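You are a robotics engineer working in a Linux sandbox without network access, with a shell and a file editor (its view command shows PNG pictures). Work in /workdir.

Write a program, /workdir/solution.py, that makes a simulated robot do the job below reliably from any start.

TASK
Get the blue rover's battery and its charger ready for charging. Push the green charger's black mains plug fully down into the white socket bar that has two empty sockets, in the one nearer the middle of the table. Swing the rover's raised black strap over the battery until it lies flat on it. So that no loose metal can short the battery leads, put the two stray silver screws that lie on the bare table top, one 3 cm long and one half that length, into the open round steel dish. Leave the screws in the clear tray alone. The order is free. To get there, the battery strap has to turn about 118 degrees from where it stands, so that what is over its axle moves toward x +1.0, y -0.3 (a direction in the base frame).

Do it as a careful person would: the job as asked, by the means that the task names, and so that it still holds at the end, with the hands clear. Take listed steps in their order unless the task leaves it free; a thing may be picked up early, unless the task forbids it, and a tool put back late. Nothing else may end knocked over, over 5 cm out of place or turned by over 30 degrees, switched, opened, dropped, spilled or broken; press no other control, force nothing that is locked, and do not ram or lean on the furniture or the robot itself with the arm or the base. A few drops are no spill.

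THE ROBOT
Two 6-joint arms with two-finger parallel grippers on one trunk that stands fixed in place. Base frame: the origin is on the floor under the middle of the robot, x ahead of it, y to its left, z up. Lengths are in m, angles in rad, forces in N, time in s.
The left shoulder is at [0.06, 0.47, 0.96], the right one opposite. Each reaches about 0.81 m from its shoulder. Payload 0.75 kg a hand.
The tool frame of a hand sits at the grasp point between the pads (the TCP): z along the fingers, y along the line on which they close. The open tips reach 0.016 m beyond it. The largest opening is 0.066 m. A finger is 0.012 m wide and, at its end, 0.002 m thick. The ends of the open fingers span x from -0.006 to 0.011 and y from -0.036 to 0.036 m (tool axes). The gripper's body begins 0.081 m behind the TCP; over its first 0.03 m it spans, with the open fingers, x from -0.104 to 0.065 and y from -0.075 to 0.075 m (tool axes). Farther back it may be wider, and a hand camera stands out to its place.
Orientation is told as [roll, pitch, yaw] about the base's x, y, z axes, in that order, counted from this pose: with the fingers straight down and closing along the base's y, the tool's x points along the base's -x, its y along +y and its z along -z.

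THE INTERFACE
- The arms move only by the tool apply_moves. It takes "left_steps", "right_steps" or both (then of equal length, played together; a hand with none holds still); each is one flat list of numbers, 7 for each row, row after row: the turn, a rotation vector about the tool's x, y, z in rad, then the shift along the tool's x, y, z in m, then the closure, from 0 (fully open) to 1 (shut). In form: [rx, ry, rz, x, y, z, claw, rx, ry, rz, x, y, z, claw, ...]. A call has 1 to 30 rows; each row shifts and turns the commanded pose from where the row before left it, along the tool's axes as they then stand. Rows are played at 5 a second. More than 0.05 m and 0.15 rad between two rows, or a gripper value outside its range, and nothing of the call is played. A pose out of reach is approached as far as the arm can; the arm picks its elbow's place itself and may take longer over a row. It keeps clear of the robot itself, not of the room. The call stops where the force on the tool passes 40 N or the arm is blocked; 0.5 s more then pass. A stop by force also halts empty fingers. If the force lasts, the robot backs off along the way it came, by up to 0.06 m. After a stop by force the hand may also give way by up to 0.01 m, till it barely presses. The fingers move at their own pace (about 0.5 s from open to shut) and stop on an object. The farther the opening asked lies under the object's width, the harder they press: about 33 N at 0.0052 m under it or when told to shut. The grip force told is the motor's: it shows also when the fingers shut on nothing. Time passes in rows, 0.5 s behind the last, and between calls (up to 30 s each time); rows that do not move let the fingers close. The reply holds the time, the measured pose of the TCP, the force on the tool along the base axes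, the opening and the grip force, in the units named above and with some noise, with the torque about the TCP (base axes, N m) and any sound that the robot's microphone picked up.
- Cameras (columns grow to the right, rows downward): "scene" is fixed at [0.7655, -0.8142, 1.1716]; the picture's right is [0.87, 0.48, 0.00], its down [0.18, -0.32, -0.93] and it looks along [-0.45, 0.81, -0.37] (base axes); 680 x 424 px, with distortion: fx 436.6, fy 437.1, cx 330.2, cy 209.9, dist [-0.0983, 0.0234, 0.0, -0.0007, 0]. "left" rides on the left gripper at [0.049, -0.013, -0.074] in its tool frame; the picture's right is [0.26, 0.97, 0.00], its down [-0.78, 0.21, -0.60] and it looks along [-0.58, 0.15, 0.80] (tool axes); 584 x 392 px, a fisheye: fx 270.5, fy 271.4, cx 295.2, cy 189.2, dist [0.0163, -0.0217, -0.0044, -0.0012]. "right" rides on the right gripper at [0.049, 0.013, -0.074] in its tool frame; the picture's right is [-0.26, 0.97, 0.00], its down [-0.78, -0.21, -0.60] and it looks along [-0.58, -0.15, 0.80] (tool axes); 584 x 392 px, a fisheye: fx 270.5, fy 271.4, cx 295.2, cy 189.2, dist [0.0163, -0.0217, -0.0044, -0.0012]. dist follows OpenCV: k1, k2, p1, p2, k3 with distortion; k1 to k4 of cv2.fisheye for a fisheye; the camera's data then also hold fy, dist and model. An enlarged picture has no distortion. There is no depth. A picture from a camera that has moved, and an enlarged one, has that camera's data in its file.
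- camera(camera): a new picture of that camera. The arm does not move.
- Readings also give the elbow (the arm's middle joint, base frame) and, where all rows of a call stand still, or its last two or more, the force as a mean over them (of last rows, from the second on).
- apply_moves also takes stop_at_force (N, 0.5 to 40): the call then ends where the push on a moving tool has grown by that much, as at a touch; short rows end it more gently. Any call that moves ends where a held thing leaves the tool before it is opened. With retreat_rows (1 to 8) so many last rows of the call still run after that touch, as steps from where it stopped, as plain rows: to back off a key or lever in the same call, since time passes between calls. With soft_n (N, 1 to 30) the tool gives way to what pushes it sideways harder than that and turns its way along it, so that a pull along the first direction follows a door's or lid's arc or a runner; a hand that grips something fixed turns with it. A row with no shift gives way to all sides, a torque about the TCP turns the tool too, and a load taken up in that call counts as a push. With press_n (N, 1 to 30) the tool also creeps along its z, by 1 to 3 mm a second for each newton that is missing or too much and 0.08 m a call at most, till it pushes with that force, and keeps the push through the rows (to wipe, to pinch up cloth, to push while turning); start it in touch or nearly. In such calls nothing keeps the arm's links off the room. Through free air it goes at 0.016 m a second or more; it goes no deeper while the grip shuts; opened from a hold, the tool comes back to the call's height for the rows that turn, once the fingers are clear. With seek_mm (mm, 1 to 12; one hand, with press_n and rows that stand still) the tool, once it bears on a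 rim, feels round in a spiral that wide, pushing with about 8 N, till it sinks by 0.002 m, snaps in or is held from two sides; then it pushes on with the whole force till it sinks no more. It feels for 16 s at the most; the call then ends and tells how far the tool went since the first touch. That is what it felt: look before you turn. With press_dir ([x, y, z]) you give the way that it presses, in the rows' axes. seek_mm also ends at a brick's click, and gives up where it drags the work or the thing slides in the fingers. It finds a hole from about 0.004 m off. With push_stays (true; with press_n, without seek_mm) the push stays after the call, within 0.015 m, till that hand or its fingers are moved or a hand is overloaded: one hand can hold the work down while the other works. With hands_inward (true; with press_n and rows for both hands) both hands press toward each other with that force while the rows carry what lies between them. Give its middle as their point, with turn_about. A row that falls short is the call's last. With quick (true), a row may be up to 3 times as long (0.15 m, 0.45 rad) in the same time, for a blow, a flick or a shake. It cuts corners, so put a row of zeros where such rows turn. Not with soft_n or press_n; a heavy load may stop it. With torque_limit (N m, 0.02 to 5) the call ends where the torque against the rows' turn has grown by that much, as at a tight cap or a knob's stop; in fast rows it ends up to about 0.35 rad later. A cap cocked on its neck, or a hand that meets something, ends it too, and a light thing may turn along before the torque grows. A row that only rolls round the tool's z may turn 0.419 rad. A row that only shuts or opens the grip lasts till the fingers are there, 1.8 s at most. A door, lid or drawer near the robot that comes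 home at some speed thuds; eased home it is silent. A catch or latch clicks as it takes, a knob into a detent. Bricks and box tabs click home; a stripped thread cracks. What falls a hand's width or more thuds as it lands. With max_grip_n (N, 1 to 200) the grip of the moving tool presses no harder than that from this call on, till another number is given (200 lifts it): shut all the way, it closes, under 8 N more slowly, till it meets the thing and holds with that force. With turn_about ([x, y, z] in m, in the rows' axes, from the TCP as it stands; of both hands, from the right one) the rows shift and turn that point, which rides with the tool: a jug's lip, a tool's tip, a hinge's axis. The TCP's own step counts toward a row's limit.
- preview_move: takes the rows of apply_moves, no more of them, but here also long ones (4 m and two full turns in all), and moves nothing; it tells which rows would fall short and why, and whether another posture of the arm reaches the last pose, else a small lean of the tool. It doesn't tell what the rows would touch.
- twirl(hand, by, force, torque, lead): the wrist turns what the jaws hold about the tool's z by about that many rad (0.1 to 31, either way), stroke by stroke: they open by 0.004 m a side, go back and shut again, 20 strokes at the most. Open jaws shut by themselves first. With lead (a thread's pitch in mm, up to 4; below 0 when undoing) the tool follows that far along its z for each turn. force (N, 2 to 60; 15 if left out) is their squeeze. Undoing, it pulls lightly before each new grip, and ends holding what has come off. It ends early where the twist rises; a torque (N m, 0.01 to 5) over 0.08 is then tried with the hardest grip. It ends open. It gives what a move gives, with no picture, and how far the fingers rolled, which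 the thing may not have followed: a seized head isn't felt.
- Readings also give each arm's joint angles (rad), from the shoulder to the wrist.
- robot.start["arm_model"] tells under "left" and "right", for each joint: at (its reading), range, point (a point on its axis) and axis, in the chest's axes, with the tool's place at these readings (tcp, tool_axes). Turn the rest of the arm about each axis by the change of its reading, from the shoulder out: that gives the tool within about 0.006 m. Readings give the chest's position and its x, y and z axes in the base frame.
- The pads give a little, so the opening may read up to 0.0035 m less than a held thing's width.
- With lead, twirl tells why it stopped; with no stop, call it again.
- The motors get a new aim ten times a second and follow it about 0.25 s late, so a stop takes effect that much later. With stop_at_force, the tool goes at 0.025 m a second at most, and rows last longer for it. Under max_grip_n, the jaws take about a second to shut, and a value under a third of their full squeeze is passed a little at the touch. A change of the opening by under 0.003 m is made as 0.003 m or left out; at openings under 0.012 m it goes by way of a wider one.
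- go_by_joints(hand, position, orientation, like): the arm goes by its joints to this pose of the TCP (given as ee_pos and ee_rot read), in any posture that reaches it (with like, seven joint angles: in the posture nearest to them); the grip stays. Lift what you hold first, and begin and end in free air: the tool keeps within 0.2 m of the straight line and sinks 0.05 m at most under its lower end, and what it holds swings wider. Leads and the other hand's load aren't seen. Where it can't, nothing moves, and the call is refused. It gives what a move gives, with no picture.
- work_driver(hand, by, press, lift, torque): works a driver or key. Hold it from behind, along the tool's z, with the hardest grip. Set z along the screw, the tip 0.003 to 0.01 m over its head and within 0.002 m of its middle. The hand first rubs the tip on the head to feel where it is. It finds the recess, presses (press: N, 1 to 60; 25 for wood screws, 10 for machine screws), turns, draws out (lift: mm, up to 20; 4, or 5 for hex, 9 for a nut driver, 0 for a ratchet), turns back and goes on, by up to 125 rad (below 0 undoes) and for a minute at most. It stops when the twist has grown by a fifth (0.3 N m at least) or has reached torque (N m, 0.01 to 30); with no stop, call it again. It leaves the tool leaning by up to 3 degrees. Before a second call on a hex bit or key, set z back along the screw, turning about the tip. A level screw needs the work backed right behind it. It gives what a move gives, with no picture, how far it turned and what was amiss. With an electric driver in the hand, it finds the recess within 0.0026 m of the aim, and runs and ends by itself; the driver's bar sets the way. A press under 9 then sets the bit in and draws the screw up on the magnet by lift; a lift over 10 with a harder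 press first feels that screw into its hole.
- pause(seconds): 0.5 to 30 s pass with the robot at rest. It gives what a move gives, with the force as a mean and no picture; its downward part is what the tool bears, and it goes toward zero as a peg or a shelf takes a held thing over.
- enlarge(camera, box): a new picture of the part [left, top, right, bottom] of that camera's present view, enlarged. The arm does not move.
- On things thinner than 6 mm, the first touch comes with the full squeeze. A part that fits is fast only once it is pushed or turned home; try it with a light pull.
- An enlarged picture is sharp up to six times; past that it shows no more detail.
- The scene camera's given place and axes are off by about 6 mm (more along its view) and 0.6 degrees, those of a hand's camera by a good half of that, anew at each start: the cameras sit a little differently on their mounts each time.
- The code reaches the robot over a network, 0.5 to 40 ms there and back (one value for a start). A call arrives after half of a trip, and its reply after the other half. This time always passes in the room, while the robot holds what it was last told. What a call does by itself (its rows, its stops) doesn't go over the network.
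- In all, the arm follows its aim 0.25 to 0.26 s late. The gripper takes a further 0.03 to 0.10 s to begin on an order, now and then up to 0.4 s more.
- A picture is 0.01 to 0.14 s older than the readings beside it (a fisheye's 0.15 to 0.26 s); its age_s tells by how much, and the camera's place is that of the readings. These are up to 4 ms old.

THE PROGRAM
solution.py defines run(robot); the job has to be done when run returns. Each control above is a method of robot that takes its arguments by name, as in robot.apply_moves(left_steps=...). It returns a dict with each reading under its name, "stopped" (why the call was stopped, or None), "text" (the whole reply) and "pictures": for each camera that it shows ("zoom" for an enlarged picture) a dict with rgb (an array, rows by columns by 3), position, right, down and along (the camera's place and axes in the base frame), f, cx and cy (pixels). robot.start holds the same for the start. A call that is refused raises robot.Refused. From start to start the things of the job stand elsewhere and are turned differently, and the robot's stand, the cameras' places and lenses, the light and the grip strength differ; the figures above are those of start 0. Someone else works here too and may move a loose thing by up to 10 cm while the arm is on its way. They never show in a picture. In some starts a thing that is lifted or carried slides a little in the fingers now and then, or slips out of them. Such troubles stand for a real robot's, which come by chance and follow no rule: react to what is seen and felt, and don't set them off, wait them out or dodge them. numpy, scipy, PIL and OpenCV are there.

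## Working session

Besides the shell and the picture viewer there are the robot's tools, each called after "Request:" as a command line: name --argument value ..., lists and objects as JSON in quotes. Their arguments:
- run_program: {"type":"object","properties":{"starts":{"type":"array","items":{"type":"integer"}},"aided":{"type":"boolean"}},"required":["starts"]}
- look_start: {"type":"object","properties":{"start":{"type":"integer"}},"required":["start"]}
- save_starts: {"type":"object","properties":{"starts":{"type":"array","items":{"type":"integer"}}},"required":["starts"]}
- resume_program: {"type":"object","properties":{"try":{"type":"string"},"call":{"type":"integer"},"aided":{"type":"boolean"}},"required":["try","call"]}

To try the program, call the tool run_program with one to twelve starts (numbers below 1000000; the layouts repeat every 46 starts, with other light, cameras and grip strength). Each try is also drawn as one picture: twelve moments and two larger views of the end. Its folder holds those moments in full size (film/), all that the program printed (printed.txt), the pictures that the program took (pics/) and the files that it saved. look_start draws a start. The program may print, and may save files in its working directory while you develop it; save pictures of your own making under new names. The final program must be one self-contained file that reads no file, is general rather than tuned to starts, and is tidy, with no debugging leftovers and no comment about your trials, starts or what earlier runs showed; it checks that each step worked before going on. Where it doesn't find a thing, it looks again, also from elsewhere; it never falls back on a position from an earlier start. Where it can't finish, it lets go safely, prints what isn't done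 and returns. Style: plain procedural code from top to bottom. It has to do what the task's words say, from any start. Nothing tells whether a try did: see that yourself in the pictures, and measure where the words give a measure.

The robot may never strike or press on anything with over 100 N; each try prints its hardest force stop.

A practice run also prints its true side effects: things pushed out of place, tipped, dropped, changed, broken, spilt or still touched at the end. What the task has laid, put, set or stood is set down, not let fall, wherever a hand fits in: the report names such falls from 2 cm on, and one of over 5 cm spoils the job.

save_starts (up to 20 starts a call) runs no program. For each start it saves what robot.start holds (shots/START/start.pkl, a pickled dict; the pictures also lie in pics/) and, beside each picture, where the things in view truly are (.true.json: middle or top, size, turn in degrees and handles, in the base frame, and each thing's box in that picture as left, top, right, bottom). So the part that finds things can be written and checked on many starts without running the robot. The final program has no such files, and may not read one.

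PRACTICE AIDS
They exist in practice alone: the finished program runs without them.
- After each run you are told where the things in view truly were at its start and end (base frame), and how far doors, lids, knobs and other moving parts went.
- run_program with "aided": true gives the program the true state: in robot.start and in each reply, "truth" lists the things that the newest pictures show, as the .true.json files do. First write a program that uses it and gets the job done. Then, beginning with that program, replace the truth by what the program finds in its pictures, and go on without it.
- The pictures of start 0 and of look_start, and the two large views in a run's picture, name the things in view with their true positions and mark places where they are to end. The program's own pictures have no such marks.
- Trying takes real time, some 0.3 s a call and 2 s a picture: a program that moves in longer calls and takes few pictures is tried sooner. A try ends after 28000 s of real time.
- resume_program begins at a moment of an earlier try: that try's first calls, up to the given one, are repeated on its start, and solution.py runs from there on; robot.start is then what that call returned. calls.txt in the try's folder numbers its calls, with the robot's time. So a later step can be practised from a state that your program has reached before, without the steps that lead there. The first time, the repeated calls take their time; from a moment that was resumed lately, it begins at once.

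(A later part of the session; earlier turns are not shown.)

Request:
run_program --starts '[0,1,15]' --aided true

```text
start 0: the program ran to its end; ended at 389 s after 245 calls; force stops 0; side effects: none; picture: runs/013_start0/film.png
truly, at the start (base frame, m): battery charger plug middle [0.516, -0.228, 0.761], turned -20.0 degrees; socket middle [0.402, -0.31, 0.768], turned 90.0 degrees; battery strap middle [0.522, 0.259, 0.88], turned to 120.0 degrees (shut -3.0, open 170.0); long screw middle [0.581, -0.152, 0.742], turned -73.0 degrees; steel parts dish middle [0.619, -0.243, 0.752], turned 154.0 degrees; short screw middle [0.492, -0.411, 0.742], turned 83.0 degrees; balance wire middle [0.5, 0.121, 0.798]; balance wire middle [0.503, 0.119, 0.799]; balance wire middle [0.506, 0.118, 0.798]; balance wire middle [0.508, 0.118, 0.798]; balance board middle [0.39, 0.055, 0.744], turned 90.0 degrees; start button middle [0.457, -0.038, 0.788], slid to -0.0 (shut 0.0, open 0.002); balance board lead middle [0.394, 0.011, 0.746]; battery power lead middle [0.534, 0.092, 0.799]; battery return lead middle [0.545, 0.09, 0.796]; charger mode switch middle [0.457, -0.08, 0.789], slid to 0.0 (shut 0.0, open 0.01)
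truly, at the end (base frame, m): battery charger plug middle [0.402, -0.31, 0.782], turned 90.0 degrees; socket middle [0.402, -0.31, 0.768], turned 90.0 degrees; battery strap middle [0.522, 0.259, 0.88], turned to 120.0 degrees (shut -3.0, open 170.0); long screw middle [0.617, -0.248, 0.749], turned -79.0 degrees; steel parts dish middle [0.619, -0.243, 0.752], turned 154.0 degrees; short screw middle [0.623, -0.239, 0.749], turned 90.0 degrees; slotted wall panel middle [0.457, 0.334, 0.849], turned 75.0 degrees; drive wheel middle [0.443, 0.258, 0.778], turned to 0.0 degrees (shut 0.0, open 360.0); rover battery middle [0.566, 0.268, 0.839], turned 75.0 degrees; rover chassis middle [0.609, 0.397, 0.805], turned 75.0 degrees; battery charger cord middle [0.478, -0.253, 0.765]; organiser lid middle [0.575, 0.623, 0.818], turned to 91.0 degrees (shut 0.0, open 92.0); controller module middle [0.644, 0.338, 0.849], turned 75.0 degrees; timber stand middle [0.573, 0.282, 0.776], turned 75.0 degrees; terminal block middle [0.502, 0.652, 0.75], turned 33.0 degrees; terminal block middle [0.514, 0.674, 0.75], turned 10.0 degrees
truly, parts that move: battery strap turns from -3 (shut) to 170 (open) degrees: 120 at the start, 120 to 120 on the way, 120 at the end; start button slides from 0 (shut) to 2 (open) mm: -0 at the start, -0 to -0 on the way, -0 at the end; charger mode switch slides from 0 (shut) to 10 (open) mm: 0 at the start, 0 to 0 on the way, 0 at the end; drive wheel turns from 0 (shut) to 360 (open) degrees: 0 at the start, 0 to 0 on the way, 0 at the end; organiser lid turns from 0 (shut) to 92 (open) degrees: 91 at the start, 91 to 91 on the way, 91 at the end; charge current dial turns from 0 (shut) to 180 (open) degrees: 0 at the start, 0 to 0 on the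 way, 0 at the end; kitchen scale tare button slides from 0 (shut) to 2 (open) mm: -0 at the start, -0 to -0 on the way, -0 at the end; main switch slides from 0 (shut) to 10 (open) mm: 0 at the start, 0 to 0 on the way, 0 at the end

start 1: the program ran to its end; ended at 989 s after 646 calls; force stops 0; side effects: none; picture: runs/013_start1/film.png
truly, at the start (base frame, m): battery charger plug middle [0.551, -0.242, 0.761], turned -173.0 degrees; socket middle [0.402, -0.31, 0.768], turned 90.0 degrees; battery strap middle [0.522, 0.259, 0.88], turned to 120.0 degrees (shut -3.0, open 170.0); long screw middle [0.609, -0.078, 0.742], turned -84.0 degrees; steel parts dish middle [0.649, -0.225, 0.752], turned 78.0 degrees; short screw middle [0.552, -0.317, 0.742], turned 160.0 degrees; motor nut middle [0.491, 0.228, 0.827], turned 75.0 degrees; balance wire middle [0.5, 0.121, 0.798]; balance wire middle [0.503, 0.119, 0.799]; balance wire middle [0.506, 0.118, 0.798]; balance wire middle [0.508, 0.118, 0.798]; balance board middle [0.39, 0.055, 0.744], turned 90.0 degrees; battery power lead middle [0.534, 0.092, 0.799]; balance board lead middle [0.394, 0.011, 0.746]; drive wheel middle [0.443, 0.258, 0.778], turned to 0.0 degrees (shut 0.0, open 360.0); start button middle [0.457, -0.038, 0.788], slid to -0.0 (shut 0.0, open 0.002)
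truly, at the end (base frame, m): battery charger plug middle [0.402, -0.31, 0.782], turned 90.0 degrees; socket middle [0.402, -0.31, 0.768], turned 90.0 degrees; battery strap middle [0.522, 0.259, 0.88], turned to 120.0 degrees (shut -3.0, open 170.0); long screw middle [0.646, -0.217, 0.753], turned -49.0 degrees; steel parts dish middle [0.649, -0.225, 0.752], turned 78.0 degrees; short screw middle [0.648, -0.222, 0.749], turned 162.0 degrees; slotted wall panel middle [0.457, 0.333, 0.849], turned 75.0 degrees; drive wheel middle [0.443, 0.258, 0.778], turned to 0.0 degrees (shut 0.0, open 360.0); battery charger cord middle [0.453, -0.249, 0.762]; rover battery middle [0.566, 0.267, 0.839], turned 75.0 degrees; rover chassis middle [0.609, 0.397, 0.805], turned 75.0 degrees; organiser lid middle [0.575, 0.623, 0.818], turned to 91.0 degrees (shut 0.0, open 92.0); controller module middle [0.644, 0.338, 0.849], turned 75.0 degrees; timber stand middle [0.573, 0.282, 0.776], turned 75.0 degrees; kitchen scale middle [0.62, -0.455, 0.749], turned 90.0 degrees; terminal block middle [0.514, 0.673, 0.75], turned 10.0 degrees
truly, parts that move: battery strap turns from -3 (shut) to 170 (open) degrees: 120 at the start, 120 to 120 on the way, 120 at the end; drive wheel turns from 0 (shut) to 360 (open) degrees: 0 at the start, 0 to 0 on the way, 0 at the end; start button slides from 0 (shut) to 2 (open) mm: -0 at the start, -0 to -0 on the way, -0 at the end; charge current dial turns from 0 (shut) to 180 (open) degrees: 0 at the start, 0 to 0 on the way, 0 at the end; charger mode switch slides from 0 (shut) to 10 (open) mm: 0 at the start, 0 to 0 on the way, 0 at the end; kitchen scale tare button slides from 0 (shut) to 2 (open) mm: -0 at the start, -0 to -0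 on the way, -0 at the end; organiser lid turns from 0 (shut) to 92 (open) degrees: 91 at the start, 91 to 91 on the way, 91 at the end; main switch slides from 0 (shut) to 10 (open) mm: 0 at the start, 0 to 0 on the way, 0 at the end
189 TROUBLE the long screw was not gripped
224 TROUBLE the long screw was not gripped
264 TROUBLE the long screw was not gripped
301 TROUBLE the long screw was not gripped
347 TROUBLE the long screw was not gripped
544 TROUBLE the long screw was not gripped
589 TROUBLE the long screw was not gripped

start 15: the program ran to its end; ended at 426 s after 286 calls; force stops 0; side effects: none; picture: runs/013_start15/film.png
truly, at the start (base frame, m): battery charger plug middle [0.524, -0.214, 0.761], turned -167.0 degrees; socket middle [0.402, -0.31, 0.768], turned 90.0 degrees; battery strap middle [0.522, 0.259, 0.88], turned to 120.0 degrees (shut -3.0, open 170.0); long screw middle [0.65, -0.133, 0.742], turned -49.0 degrees; steel parts dish middle [0.622, -0.249, 0.752], turned -156.0 degrees; short screw middle [0.67, -0.335, 0.742], turned -15.0 degrees; motor nut middle [0.467, 0.236, 0.827], turned 75.0 degrees; motor nut middle [0.491, 0.228, 0.827], turned 75.0 degrees; charge current dial middle [0.458, -0.121, 0.793], turned to 0.0 degrees (shut 0.0, open 180.0); balance wire middle [0.5, 0.121, 0.798]; balance wire middle [0.503, 0.119, 0.799]; balance wire middle [0.506, 0.118, 0.798]; balance wire middle [0.508, 0.118, 0.798]; charger mode switch middle [0.457, -0.08, 0.789], slid to 0.0 (shut 0.0, open 0.01); battery charger cord middle [0.463, -0.166, 0.778]; motor nut middle [0.5, 0.259, 0.827], turned 75.0 degrees
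truly, at the end (base frame, m): battery charger plug middle [0.402, -0.31, 0.782], turned 90.0 degrees; socket middle [0.402, -0.31, 0.768], turned 90.0 degrees; battery strap middle [0.522, 0.259, 0.88], turned to 120.0 degrees (shut -3.0, open 170.0); long screw middle [0.63, -0.249, 0.749], turned -63.0 degrees; steel parts dish middle [0.62, -0.25, 0.752], turned -156.0 degrees; short screw middle [0.616, -0.254, 0.749], turned -4.0 degrees; slotted wall panel middle [0.457, 0.333, 0.849], turned 75.0 degrees; drive wheel middle [0.443, 0.258, 0.778], turned to 0.0 degrees (shut 0.0, open 360.0); battery charger cord middle [0.448, -0.232, 0.787]; rover battery middle [0.566, 0.267, 0.839], turned 75.0 degrees; rover chassis middle [0.609, 0.397, 0.805], turned 75.0 degrees; organiser lid middle [0.575, 0.623, 0.818], turned to 91.0 degrees (shut 0.0, open 92.0); controller module middle [0.644, 0.338, 0.849], turned 75.0 degrees; timber stand middle [0.573, 0.282, 0.776], turned 75.0 degrees; terminal block middle [0.514, 0.673, 0.75], turned 10.0 degrees; kitchen scale middle [0.62, -0.455, 0.749], turned 90.0 degrees
truly, parts that move: battery strap turns from -3 (shut) to 170 (open) degrees: 120 at the start, 120 to 120 on the way, 120 at the end; charge current dial turns from 0 (shut) to 180 (open) degrees: 0 at the start, 0 to 0 on the way, 0 at the end; charger mode switch slides from 0 (shut) to 10 (open) mm: 0 at the start, 0 to 0 on the way, 0 at the end; start button slides from 0 (shut) to 2 (open) mm: -0 at the start, -0 to -0 on the way, -0 at the end; drive wheel turns from 0 (shut) to 360 (open) degrees: 0 at the start, 0 to 0 on the way, 0 at the end; kitchen scale tare button slides from 0 (shut) to 2 (open) mm: -0 at the start, -0 to -0 on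 the way, -0 at the end; organiser lid turns from 0 (shut) to 92 (open) degrees: 91 at the start, 91 to 91 on the way, 91 at the end; main switch slides from 0 (shut) to 10 (open) mm: 0 at the start, 0 to 0 on the way, 0 at the end
189 TROUBLE the long screw was not gripped
226 TROUBLE the long screw was not gripped
```

```bash
cd /workdir; cat > dev/show.sh <<'E'
# compact view of a run's log:  show.sh DIR [pattern to drop]
sed -E 's/ None$//; s/ tip \[[^]]*\]//; s/ +/ /g' /workdir/runs/$1/dbg.txt | grep -vE "${2:-^$}" | cut -c1-130
E
for s in 0 1 15; do echo "== $s"; sh dev/show.sh 013_start$s 'sockets|level|dish \['; done
```

```text
== 0
55 plug [ 0.5206 -0.2345 0.7705] [-20.9 0.1 -1.1] 0.9667
55 plug [ 0.5207 -0.2346 0.7705] [-20.8 -0.4 -1.8] 0.9833
56 plug grasp [ 0.48 0.8 1.27 -0.03 1.09 2.43] [ 0.42 0.39 1.97 -0. 0.79 0.43]
61 refit [-0.1 -0.7 -1.3] [0.1 0.4 0.1] 1.0
75 refit [-0.1 0.4 -2.4] [ 0.7 -0. -0.1] 0.75
80 above err [0.3 0.3 0.2] F [4.2, 0.2, 5.9] w 0.0352
81 in 11.3 err [0.6 0.2 2.3] F [1.1, -0.7, 10.9] w 0.0352
82 push 3.0 err [0.6 0.1 7. ] F [-2.2, -1.3, 20.9] w 0.0352
83 push 1.9 err [ 1.5 0. 10.9] F [-4.6, -4.6, 28.3] w 0.0352
84 push -2.2 snap err [ 1.5 0.1 10.8] F [-3.3, -3.3, 29.2] w 0.0352
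131 screw long screw [ 0.5859 -0.1603 0.742 ] 108 0.5754 0.4642
131 lean [-2. -8.] [ 0.54 1.09 0.79 -0. 1.11 -1.34]
136 screw long screw [ 0.5849 -0.1588 0.742 ] 102 0.6739 0.6739
144 over screw err [-1.6 -0.6 -0.6] F [3.3, 1.7, 4.9] w 0.0128
145 touch 0.3 err [-2.1 -1.8 -1.7] F [-24.8, -14.4, 5.2] w 0.0128
146 touch -0.4 err [-0.7 -1.2 -0.4] F [-15.5, -8.7, 4.5] w 0.0128
147 touch -0.6 err [-0.6 -1. 1.4] F [-12.9, -6.2, 6.9] w 0.0128
148 touch -0.6 err [-0.2 -0.9 3.4] F [-14.8, -7.5, 8.6] w 0.0128
149 true long screw [0.581, -0.152, 0.742] -73.0 3
150 soft err [ 0.7 -0.3 3.3] F [-25.0, -14.4, 8.5] w 0.0048
151 shut -0.2 err [ 0.7 -0.4 3.2] F [-3.7, -0.2, 8.7] w 0.004
152 true long screw [0.581, -0.152, 0.745] -71.0 4
153 lifted err [ 2.4 -0.5 -2. ] F [25.7, 16.3, -6.8] w 0.004
157 in dish err [-0.7 -1. -1.2] F [0.2, 0.1, 5.6] w 0.004
176 screw long screw [ 0.6448 -0.2875 0.742 ] 216 0.1693 0.1184
185 screw short screw [ 0.7245 -0.4226 0.742 ] 168 0.1931 -0.0492
194 screw long screw [ 0.7317 -0.2599 0.742 ] 90 0.3681 0.3554
203 screw short screw [ 0.7055 -0.4748 0.742 ] 282 0.2443 0.1735
212 screw short screw [ 0.4917 -0.4177 0.742 ] 246 0.393 0.3956
212 lean [-0. 0.] [ 0.12 0.62 1.73 0. 0.78 -1.03]
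216 screw short screw [ 0.4942 -0.4162 0.742 ] 258 0.4691 0.4691
219 over screw err [1.3 0.7 0.1] F [4.2, -0.6, 5.0] w 0.0132
220 touch 2.4 err [ 0. -0.1 0.4] F [4.2, 0.9, 6.5] w 0.0132
221 touch -0.1 err [ 0.1 -0.3 -0.1] F [4.2, 0.7, 6.0] w 0.0132
222 touch -1.4 err [ 0.2 -0.1 0.6] F [4.3, 1.3, 8.9] w 0.0132
223 touch -1.4 err [ 0.6 -0.2 2.6] F [-2.3, 0.2, 12.5] w 0.0136
224 touch -1.5 err [ 1.2 -0.2 4.5] F [0.7, 0.9, 16.1] w 0.0136
225 true short screw [0.491, -0.41, 0.742] 81.0 6
226 soft err [-0.3 0.3 4.7] F [-7.7, -0.1, 17.5] w 0.0108
227 shut -1.5 err [-2.1 1.5 4.5] F [-9.8, 0.4, 21.8] w 0.0048
228 true short screw [0.486, -0.407, 0.744] 70.0 9
229 lifted err [-1. -0.9 -1.4] F [-1.4, 0.2, -9.3] w 0.0048
233 in dish err [-1.1 0.7 0.6] F [5.6, 1.6, 5.2] w 0.0048
== 1
55 plug [ 0.5471 -0.2456 0.7721] [-173.2 -0.3 -2.3] 0.9667
56 plug grasp [ 0.42 0.85 1.17 0.04 1.12 -1.29] [0.44 0.37 1.99 0. 0.78 0.44]
65 refit [ 1.2 -0.2 -0.7] [-0. 0.1 -0. ] 0.95
73 refit [-0.1 -0.2 0.9] [ 0.3 -0. -0. ] 0.7
77 above err [-0.4 0.1 0.1] F [7.4, 4.9, -8.3] w 0.035
78 in 11.6 err [ 0.4 -0.6 2.6] F [0.8, 0.3, 11.6] w 0.035
79 push 3.9 err [ 0.4 -0.4 7.9] F [-4.1, -2.2, 23.9] w 0.035
80 push 2.5 err [ 0.7 -0.5 11.5] F [-8.2, -4.1, 30.2] w 0.035
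81 push -1.4 snap err [ 1.1 -0.5 11.6] F [-9.2, -4.7, 32.3] w 0.035
128 screw short screw [ 0.5486 -0.3202 0.742 ] 336 0.6792 0.5905
128 lean [0. 0.] [0.29 0.83 1.31 0. 1. 0.71]
132 screw short screw [ 0.5481 -0.3212 0.742 ] 336 0.8113 0.8113
138 over screw err [0.2 0.3 0.6] F [5.0, 1.8, 5.7] w 0.0129
139 touch 2.3 err [0.9 0.8 0.3] F [5.3, 2.4, 5.4] w 0.0129
140 touch 0.6 err [0.2 0.4 0.6] F [7.0, 2.7, 7.3] w 0.0129
141 touch 0.5 err [0.6 0.5 2.5] F [4.9, 1.4, 10.3] w 0.0129
142 touch 0.4 err [0.9 0.6 4.4] F [1.9, 0.9, 12.6] w 0.0129
143 true short screw [0.552, -0.317, 0.742] 160.0 6
144 soft err [1.5 0.9 4.3] F [-3.4, 0.0, 11.4] w 0.0053
145 shut 0.4 err [1.5 0.9 4.4] F [-3.3, 0.0, 11.5] w 0.0048
146 true short screw [0.552, -0.316, 0.745] 156.0 16
147 lifted err [-1.4 -0.8 -0.6] F [-1.8, -0.8, -10.3] w 0.0048
151 in dish err [-0.8 1. -0.9] F [6.6, 2.6, 5.4] w 0.0048
170 screw long screw [ 0.6075 -0.081 0.742 ] 96 0.6545 0.5834
170 lean [-20. -18.] [ 0.57 1.16 0.72 0.27 0.84 -1.31]
175 screw long screw [ 0.6065 -0.079 0.742 ] 90 0.65 0.65
180 over screw err [0.6 0.3 1.2] F [5.6, 3.7, 4.8] w 0.0134
181 touch 1.2 err [ 1.1 -0.7 -0.8] F [10.7, 5.7, 8.0] w 0.0134
182 touch 1.2 err [ 1.5 -0.5 1.2] F [17.4, 10.9, 9.9] w 0.0137
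183 touch 1.2 err [ 1.8 -0.4 3.2] F [8.3, 3.9, 10.2] w 0.0137
184 touch 1.1 err [ 2.2 -0.2 5.1] F [17.3, 9.8, 11.7] w 0.014
185 true long screw [0.609, -0.078, 0.742] -84.0 3
186 soft err [3.9 1.3 8.1] F [3.8, 2.2, 10.6] w 0.0
187 shut 5.7 err [4. 1.4 8.1] F [3.3, 2.6, 9.3] w 0.0
188 true long screw [0.615, -0.075, 0.742] -76.0 3
189 lifted err [-0.7 0.3 -1.1] F [28.0, 18.4, -8.2] w 0.0
189 TROUBLE the long screw was not gripped
209 screw long screw [ 0.612 -0.0788 0.742 ] 108 0.6293 0.5492
209 lean [ 7. 25.] [ 0.62 1.16 0.73 -0. 0.81 1.85]
215 screw long screw [ 0.6105 -0.0803 0.742 ] 102 0.7515 0.7515
218 over screw err [-2.2 -1.2 -4.6] F [7.6, 5.7, 4.1] w 0.0126
219 touch 2.6 err [-0.7 0.2 0.6] F [-28.8, -19.0, 6.0] w 0.0126
220 true long screw [0.614, -0.075, 0.742] -74.0 60
221 soft err [-0.9 -1.5 -1.9] F [-17.8, -12.6, 6.0] w 0.0
222 shut 1.7 err [-0.9 -1.5 -1.9] F [-17.0, -12.4, 5.8] w 0.0
223 true long screw [0.621, -0.072, 0.742] -76.0 3
224 lifted err [ 0.8 -1. 0.2] F [28.4, 19.7, -6.4] w 0.0
224 TROUBLE the long screw was not gripped
244 screw long screw [ 0.6193 -0.0764 0.742 ] 102 0.6233 0.5237
244 lean [-10. -27.] [ 0.63 1.16 0.72 -0.01 0.75 -1.19]
250 screw long screw [ 0.6173 -0.0744 0.742 ] 102 0.6666 0.6666
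258 over screw err [-1.3 0.3 -3.3] F [3.5, 3.6, 4.4] w 0.0134
259 touch 4.1 err [1. 2.4 2.1] F [-27.2, -18.5, 6.2] w 0.0134
260 true long screw [0.622, -0.072, 0.742] -76.0 3
261 soft err [1.3 2.8 1.9] F [20.2, 14.9, 5.3] w 0.0
262 shut 5.9 err [1.2 2.8 1.9] F [17.7, 14.0, 6.4] w 0.0
263 true long screw [0.626, -0.071, 0.742] -78.0 57
264 lifted err [-2. -1. -2.8] F [27.3, 19.4, -7.9] w 0.0
264 TROUBLE the long screw was not gripped
284 screw long screw [ 0.6242 -0.0747 0.742 ] 102 0.5828 0.498
284 lean [-19. -26.] [ 0.56 1.16 0.75 0.3 0.71 -1.48]
289 screw long screw [ 0.6232 -0.0762 0.742 ] 282 0.5312 0.5312
293 over screw err [-0.3 0.7 0.3] F [5.9, 3.6, 5.3] w 0.0126
294 touch 1.7 err [ 0.1 -0.7 -0.3] F [5.6, 3.1, 4.3] w 0.0126
295 touch 1.5 err [ 0.5 -0.6 1.5] F [5.8, 3.9, 6.7] w 0.0129
296 touch 1.5 err [ 0.7 -0.4 3.5] F [-3.2, -1.5, 9.5] w 0.0129
297 true long screw [0.626, -0.071, 0.742] -78.0 60
298 soft err [ 2.8 -0.1 5.5] F [1.0, 0.6, 9.0] w 0.0
299 shut 5.3 err [ 2.9 -0.1 5.5] F [0.4, 0.3, 8.1] w 0.0
300 true long screw [0.631, -0.07, 0.742] -73.0 60
301 lifted err [ 0.3 -1.3 -0.6] F [27.0, 16.6, -8.5] w 0.0
301 TROUBLE the long screw was not gripped
321 screw short screw [ 0.7146 -0.1269 0.742 ] 252 0.1734 0.1666
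330 screw long screw [ 0.6297 -0.0733 0.742 ] 288 0.5738 0.5188
330 lean [-12. -29.] [ 0.58 1.17 0.73 0.16 0.7 -1.46]
335 screw long screw [ 0.6282 -0.0713 0.742 ] 108 0.5396 0.5396
339 over screw err [-1.4 2.7 0.3] F [-1.2, -1.3, 4.7] w 0.0134
340 touch 1.4 err [-1.6 1.8 -0.6] F [-16.5, -8.2, 4.1] w 0.0134
341 touch 1.3 err [-1.3 1.7 1.3] F [-13.3, -6.9, 6.4] w 0.0134
342 touch 1.3 err [-1. 1.9 3.3] F [-9.9, -4.7, 9.4] w 0.0134
343 true long screw [0.631, -0.07, 0.742] -73.0 60
344 soft err [1.4 1.2 4.6] F [-10.5, -5.6, 7.6] w 0.0
345 shut 4.6 err [1.5 1.1 4.6] F [-8.6, -5.7, 8.2] w 0.0
346 true long screw [0.635, -0.068, 0.742] -60.0 59
347 lifted err [ 1.1 -1.3 0.7] F [25.9, 16.8, -8.3] w 0.0
347 TROUBLE the long screw was not gripped
367 screw short screw [ 0.7145 -0.1268 0.742 ] 252 0.1619 0.1689
376 screw short screw [ 0.7146 -0.1269 0.742 ] 252 0.1588 0.1638
385 screw short screw [ 0.7149 -0.1268 0.742 ] 252 0.1749 0.1693
394 screw short screw [ 0.7148 -0.1266 0.742 ] 252 0.1732 0.1666
403 screw short screw [ 0.6999 -0.4714 0.742 ] 282 0.2187 0.1178
412 screw short screw [ 0.3011 -0.2995 0.742 ] 282 0.1005 -0.0243
421 screw long screw [ 0.5075 -0.4157 0.742 ] 72 0.2678 0.2451
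430 screw long screw [ 0.6761 -0.2661 0.742 ] 24 0.2107 -0.0131
439 screw short screw [ 0.7091 -0.4774 0.742 ] 12 0.1148 0.028
448 screw short screw [ 0.8109 -0.407 0.742 ] 168 0.1352 -0.1588
490 screw short screw [ 0.3477 -0.5361 0.742 ] 90 0.3525 0.2933
499 screw long screw [ 0.5076 -0.415 0.742 ] 72 0.2732 0.2305
508 screw short screw [ 0.7149 -0.1272 0.742 ] 252 0.1608 0.1689
517 screw long screw [ 0.4616 -0.1781 0.742 ] 0 -0.0 -0.7
526 screw long screw [ 0.6321 -0.0715 0.742 ] 306 0.6137 0.5429
526 lean [-1. 34.] [0.6 1.15 0.8 0.01 0.59 1.54]
530 screw long screw [ 0.6326 -0.0725 0.742 ] 120 0.7361 0.7361
538 over screw err [-1.1 -0.3 -1.2] F [-3.3, -0.5, 5.4] w 0.0132
539 touch 5.6 err [1.4 1.6 3.6] F [-10.8, -5.9, 5.3] w 0.0132
540 true long screw [0.635, -0.068, 0.742] -60.0 60
541 soft err [ 0.2 -0.2 0.1] F [-6.6, -4.4, 4.8] w 0.0
542 shut 3.8 err [ 0.3 -0.2 0. ] F [-6.9, -4.0, 5.7] w 0.0
543 true long screw [0.634, -0.068, 0.742] -58.0 60
544 lifted err [-0.3 -0.6 -1. ] F [23.5, 17.2, -8.9] w 0.0
544 TROUBLE the long screw was not gripped
564 screw long screw [ 0.6315 -0.0721 0.742 ] 300 0.5794 0.4936
564 lean [ -2. -34.] [ 0.61 1.14 0.81 -0. 0.59 -1.5 ]
572 screw long screw [ 0.6295 -0.0706 0.742 ] 120 0.6312 0.6312
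580 over screw err [0.3 1. 1.2] F [2.9, 3.0, 5.0] w 0.0129
581 touch 1.2 err [-0.3 0.9 -0.8] F [17.0, 14.5, 4.8] w 0.0126
582 touch 1.2 err [-0. 1.1 1.2] F [16.0, 12.9, 6.7] w 0.0126
583 touch 1.2 err [0.3 1.3 3.2] F [10.9, 8.8, 10.1] w 0.0129
584 touch 1.2 err [0.5 1.5 5.2] F [4.6, 5.2, 9.9] w 0.0129
585 true long screw [0.634, -0.069, 0.742] -57.0 60
586 soft err [0.3 1.8 5.1] F [-3.3, -0.5, 8.7] w 0.0
587 shut 1.7 err [0.4 1.1 3.9] F [-2.6, -0.3, 8.4] w 0.0
588 true long screw [0.638, -0.064, 0.742] -40.0 60
589 lifted err [-0.3 -2.6 -2.7] F [23.8, 16.8, -8.6] w 0.0
589 TROUBLE the long screw was not gripped
609 screw long screw [ 0.6356 -0.0674 0.742 ] 324 0.5596 0.4906
609 lean [-17. 33.] [ 0.65 1.16 0.79 -0.35 0.57 1.63]
614 screw long screw [ 0.6356 -0.0689 0.742 ] 138 0.6864 0.6864
622 over screw err [ 0. -0.4 0.2] F [5.2, 5.2, 4.5] w 0.0134
623 touch 1.6 err [-0.7 -0.8 -0.4] F [-11.6, -10.6, 8.6] w 0.0134
624 touch 1.5 err [-0.4 -0.6 1.5] F [-6.5, -6.6, 8.6] w 0.0134
625 touch 1.5 err [-0.1 -0.4 3.5] F [-13.3, -12.7, 12.4] w 0.0134
626 true long screw [0.638, -0.064, 0.742] -40.0 60
627 soft err [0.6 1.2 3.9] F [-19.0, -16.2, 9.4] w 0.0034
628 shut 4.0 err [0.5 1.5 3.8] F [-20.8, -17.0, 8.5] w 0.0028
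629 true long screw [0.64, -0.06, 0.742] -35.0 61
630 lifted err [-1.8 1.2 0.1] F [23.6, 19.3, -9.0] w 0.0028
634 in dish err [-0.3 -0.5 3.3] F [-14.1, -7.4, 8.9] w 0.0028
== 15
55 plug [ 0.529 -0.2207 0.7708] [-166.9 0.6 -0.1] 0.9833
56 plug grasp [ 0.49 0.83 1.21 -0. 1.09 -1.31] [0.42 0.39 1.96 0. 0.79 0.43]
60 refit [ 0. -0.6 -0.9] [ 0. 0. -0.2] 1.0
71 refit [-0.2 0.4 -1. ] [ 0.2 -0. 0. ] 0.7
77 above err [ 0.2 -0.9 0.4] F [10.4, 5.6, -9.4] w 0.0351
78 in 11.8 err [ 0.7 -1. 2.8] F [1.9, 3.8, 8.9] w 0.0351
79 push 3.5 err [ 1. -0.8 7.5] F [-0.2, 2.1, 17.2] w 0.0351
80 push 2.1 err [ 1.4 -0.7 11.1] F [-3.9, -0.1, 25.7] w 0.0351
81 push -2.2 snap err [ 1.5 -0.7 10.8] F [-6.4, -2.7, 25.3] w 0.0351
128 screw short screw [ 0.6731 -0.3445 0.742 ] 162 0.6267 0.5721
128 lean [-15. 2.] [ 0.23 1.09 0.81 -0.12 1. 0.61]
133 screw short screw [ 0.6726 -0.344 0.742 ] 162 0.7662 0.7662
141 over screw err [-0.7 0.3 -1.4] F [7.9, 2.2, 5.5] w 0.0132
142 touch 0.0 err [-2.3 0.4 -2. ] F [-3.9, -0.3, 4.4] w 0.0132
143 touch -1.1 err [-1.7 0.2 -1.1] F [-14.3, -2.7, 6.1] w 0.0132
144 touch -1.3 err [-0.8 0.7 0.7] F [-32.5, -7.6, 10.3] w 0.0135
145 touch -1.3 err [-0.5 0.7 2.7] F [-13.9, -2.1, 10.8] w 0.0135
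146 true short screw [0.67, -0.335, 0.742] -15.0 6
147 soft err [ 0.8 -1.2 3. ] F [-6.6, -1.6, 10.1] w 0.0054
148 shut -0.6 err [ 1.7 -0.7 2.8] F [8.1, 1.7, 9.2] w 0.0045
149 true short screw [0.672, -0.337, 0.742] -20.0 10
150 lifted err [-1.3 1.1 -1.9] F [28.6, 6.8, -6.8] w 0.0045
154 in dish err [-0.7 0.9 -0.1] F [3.2, 1.2, 4.4] w 0.0045
173 screw long screw [ 0.6556 -0.141 0.742 ] 126 0.4987 0.4546
173 lean [-3. 28.] [0.5 1.13 0.8 0. 0.71 1.46]
180 screw long screw [ 0.6546 -0.1425 0.742 ] 132 0.6206 0.6206
183 over screw err [-2.5 -1.5 -6.7] F [-18.5, -10.6, 4.5] w 0.0129
184 touch 4.4 err [ 0.7 -0.3 2.4] F [-26.9, -15.4, 4.2] w 0.0129
185 true long screw [0.65, -0.133, 0.742] -49.0 3
186 soft err [-0.1 -1.1 0.1] F [5.7, 2.8, 3.9] w 0.0
187 shut 2.5 err [-0.3 -1.3 -1.1] F [8.7, 3.7, 4.0] w 0.0
188 true long screw [0.649, -0.133, 0.742] -49.0 3
189 lifted err [-0.1 -1. 0.9] F [23.9, 13.1, -7.0] w 0.0
189 TROUBLE the long screw was not gripped
209 screw long screw [ 0.6549 -0.1415 0.742 ] 132 0.5157 0.4735
209 lean [-10. 27.] [ 0.53 1.13 0.8 -0.15 0.72 1.51]
216 screw long screw [ 0.6544 -0.143 0.742 ] 132 0.6166 0.6166
220 over screw err [-1.5 -0.3 -2.9] F [3.8, 1.8, 3.6] w 0.0135
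221 touch 3.9 err [2.1 1.3 1.9] F [-24.0, -13.4, 5.9] w 0.0135
222 true long screw [0.65, -0.133, 0.742] -49.0 3
223 soft err [1.8 1. 0.9] F [5.1, 3.7, 6.3] w 0.0
224 shut 4.9 err [1.8 1. 0.9] F [4.6, 3.0, 5.2] w 0.0
225 true long screw [0.652, -0.13, 0.742] -50.0 4
226 lifted err [-1.1 -1.2 -0.7] F [27.1, 14.4, -6.5] w 0.0
226 TROUBLE the long screw was not gripped
246 screw long screw [ 0.6581 -0.1385 0.742 ] 126 0.5178 0.4585
246 lean [-3. 28.] [0.51 1.15 0.76 0. 0.73 1.46]
255 screw long screw [ 0.6581 -0.1395 0.742 ] 126 0.6357 0.6357
259 over screw err [0.9 0.6 2.5] F [3.4, 2.1, 4.6] w 0.0135
260 touch 1.8 err [-0.7 1.1 -0.2] F [29.3, 15.9, -7.0] w 0.0135
261 touch -0.8 err [-1.5 0.8 -0.8] F [4.2, 2.6, 5.3] w 0.0135
262 touch -0.8 err [-1. 1. 1.2] F [16.3, 8.8, 7.7] w 0.0138
263 touch -0.8 err [-0.6 1.2 3.2] F [6.7, 3.5, 9.2] w 0.0138
264 touch -0.7 err [-0.4 1.4 5.3] F [-20.8, -11.3, 11.6] w 0.0141
265 touch -0.7 err [0.9 2.2 7.3] F [6.2, 2.9, 11.2] w 0.0138
266 true long screw [0.653, -0.13, 0.742] -50.0 3
267 soft err [2. 2.4 7.6] F [4.4, 3.0, 7.9] w 0.0045
268 shut 1.4 err [2. 2.4 7.6] F [-3.7, -2.2, 8.6] w 0.0039
269 true long screw [0.654, -0.129, 0.742] -53.0 3
270 lifted err [ 1.2 0.9 -0.8] F [25.9, 12.8, -6.9] w 0.0039
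274 in dish err [-1.2 -1.2 -1.4] F [-1.4, -0.5, 6.0] w 0.0039
```

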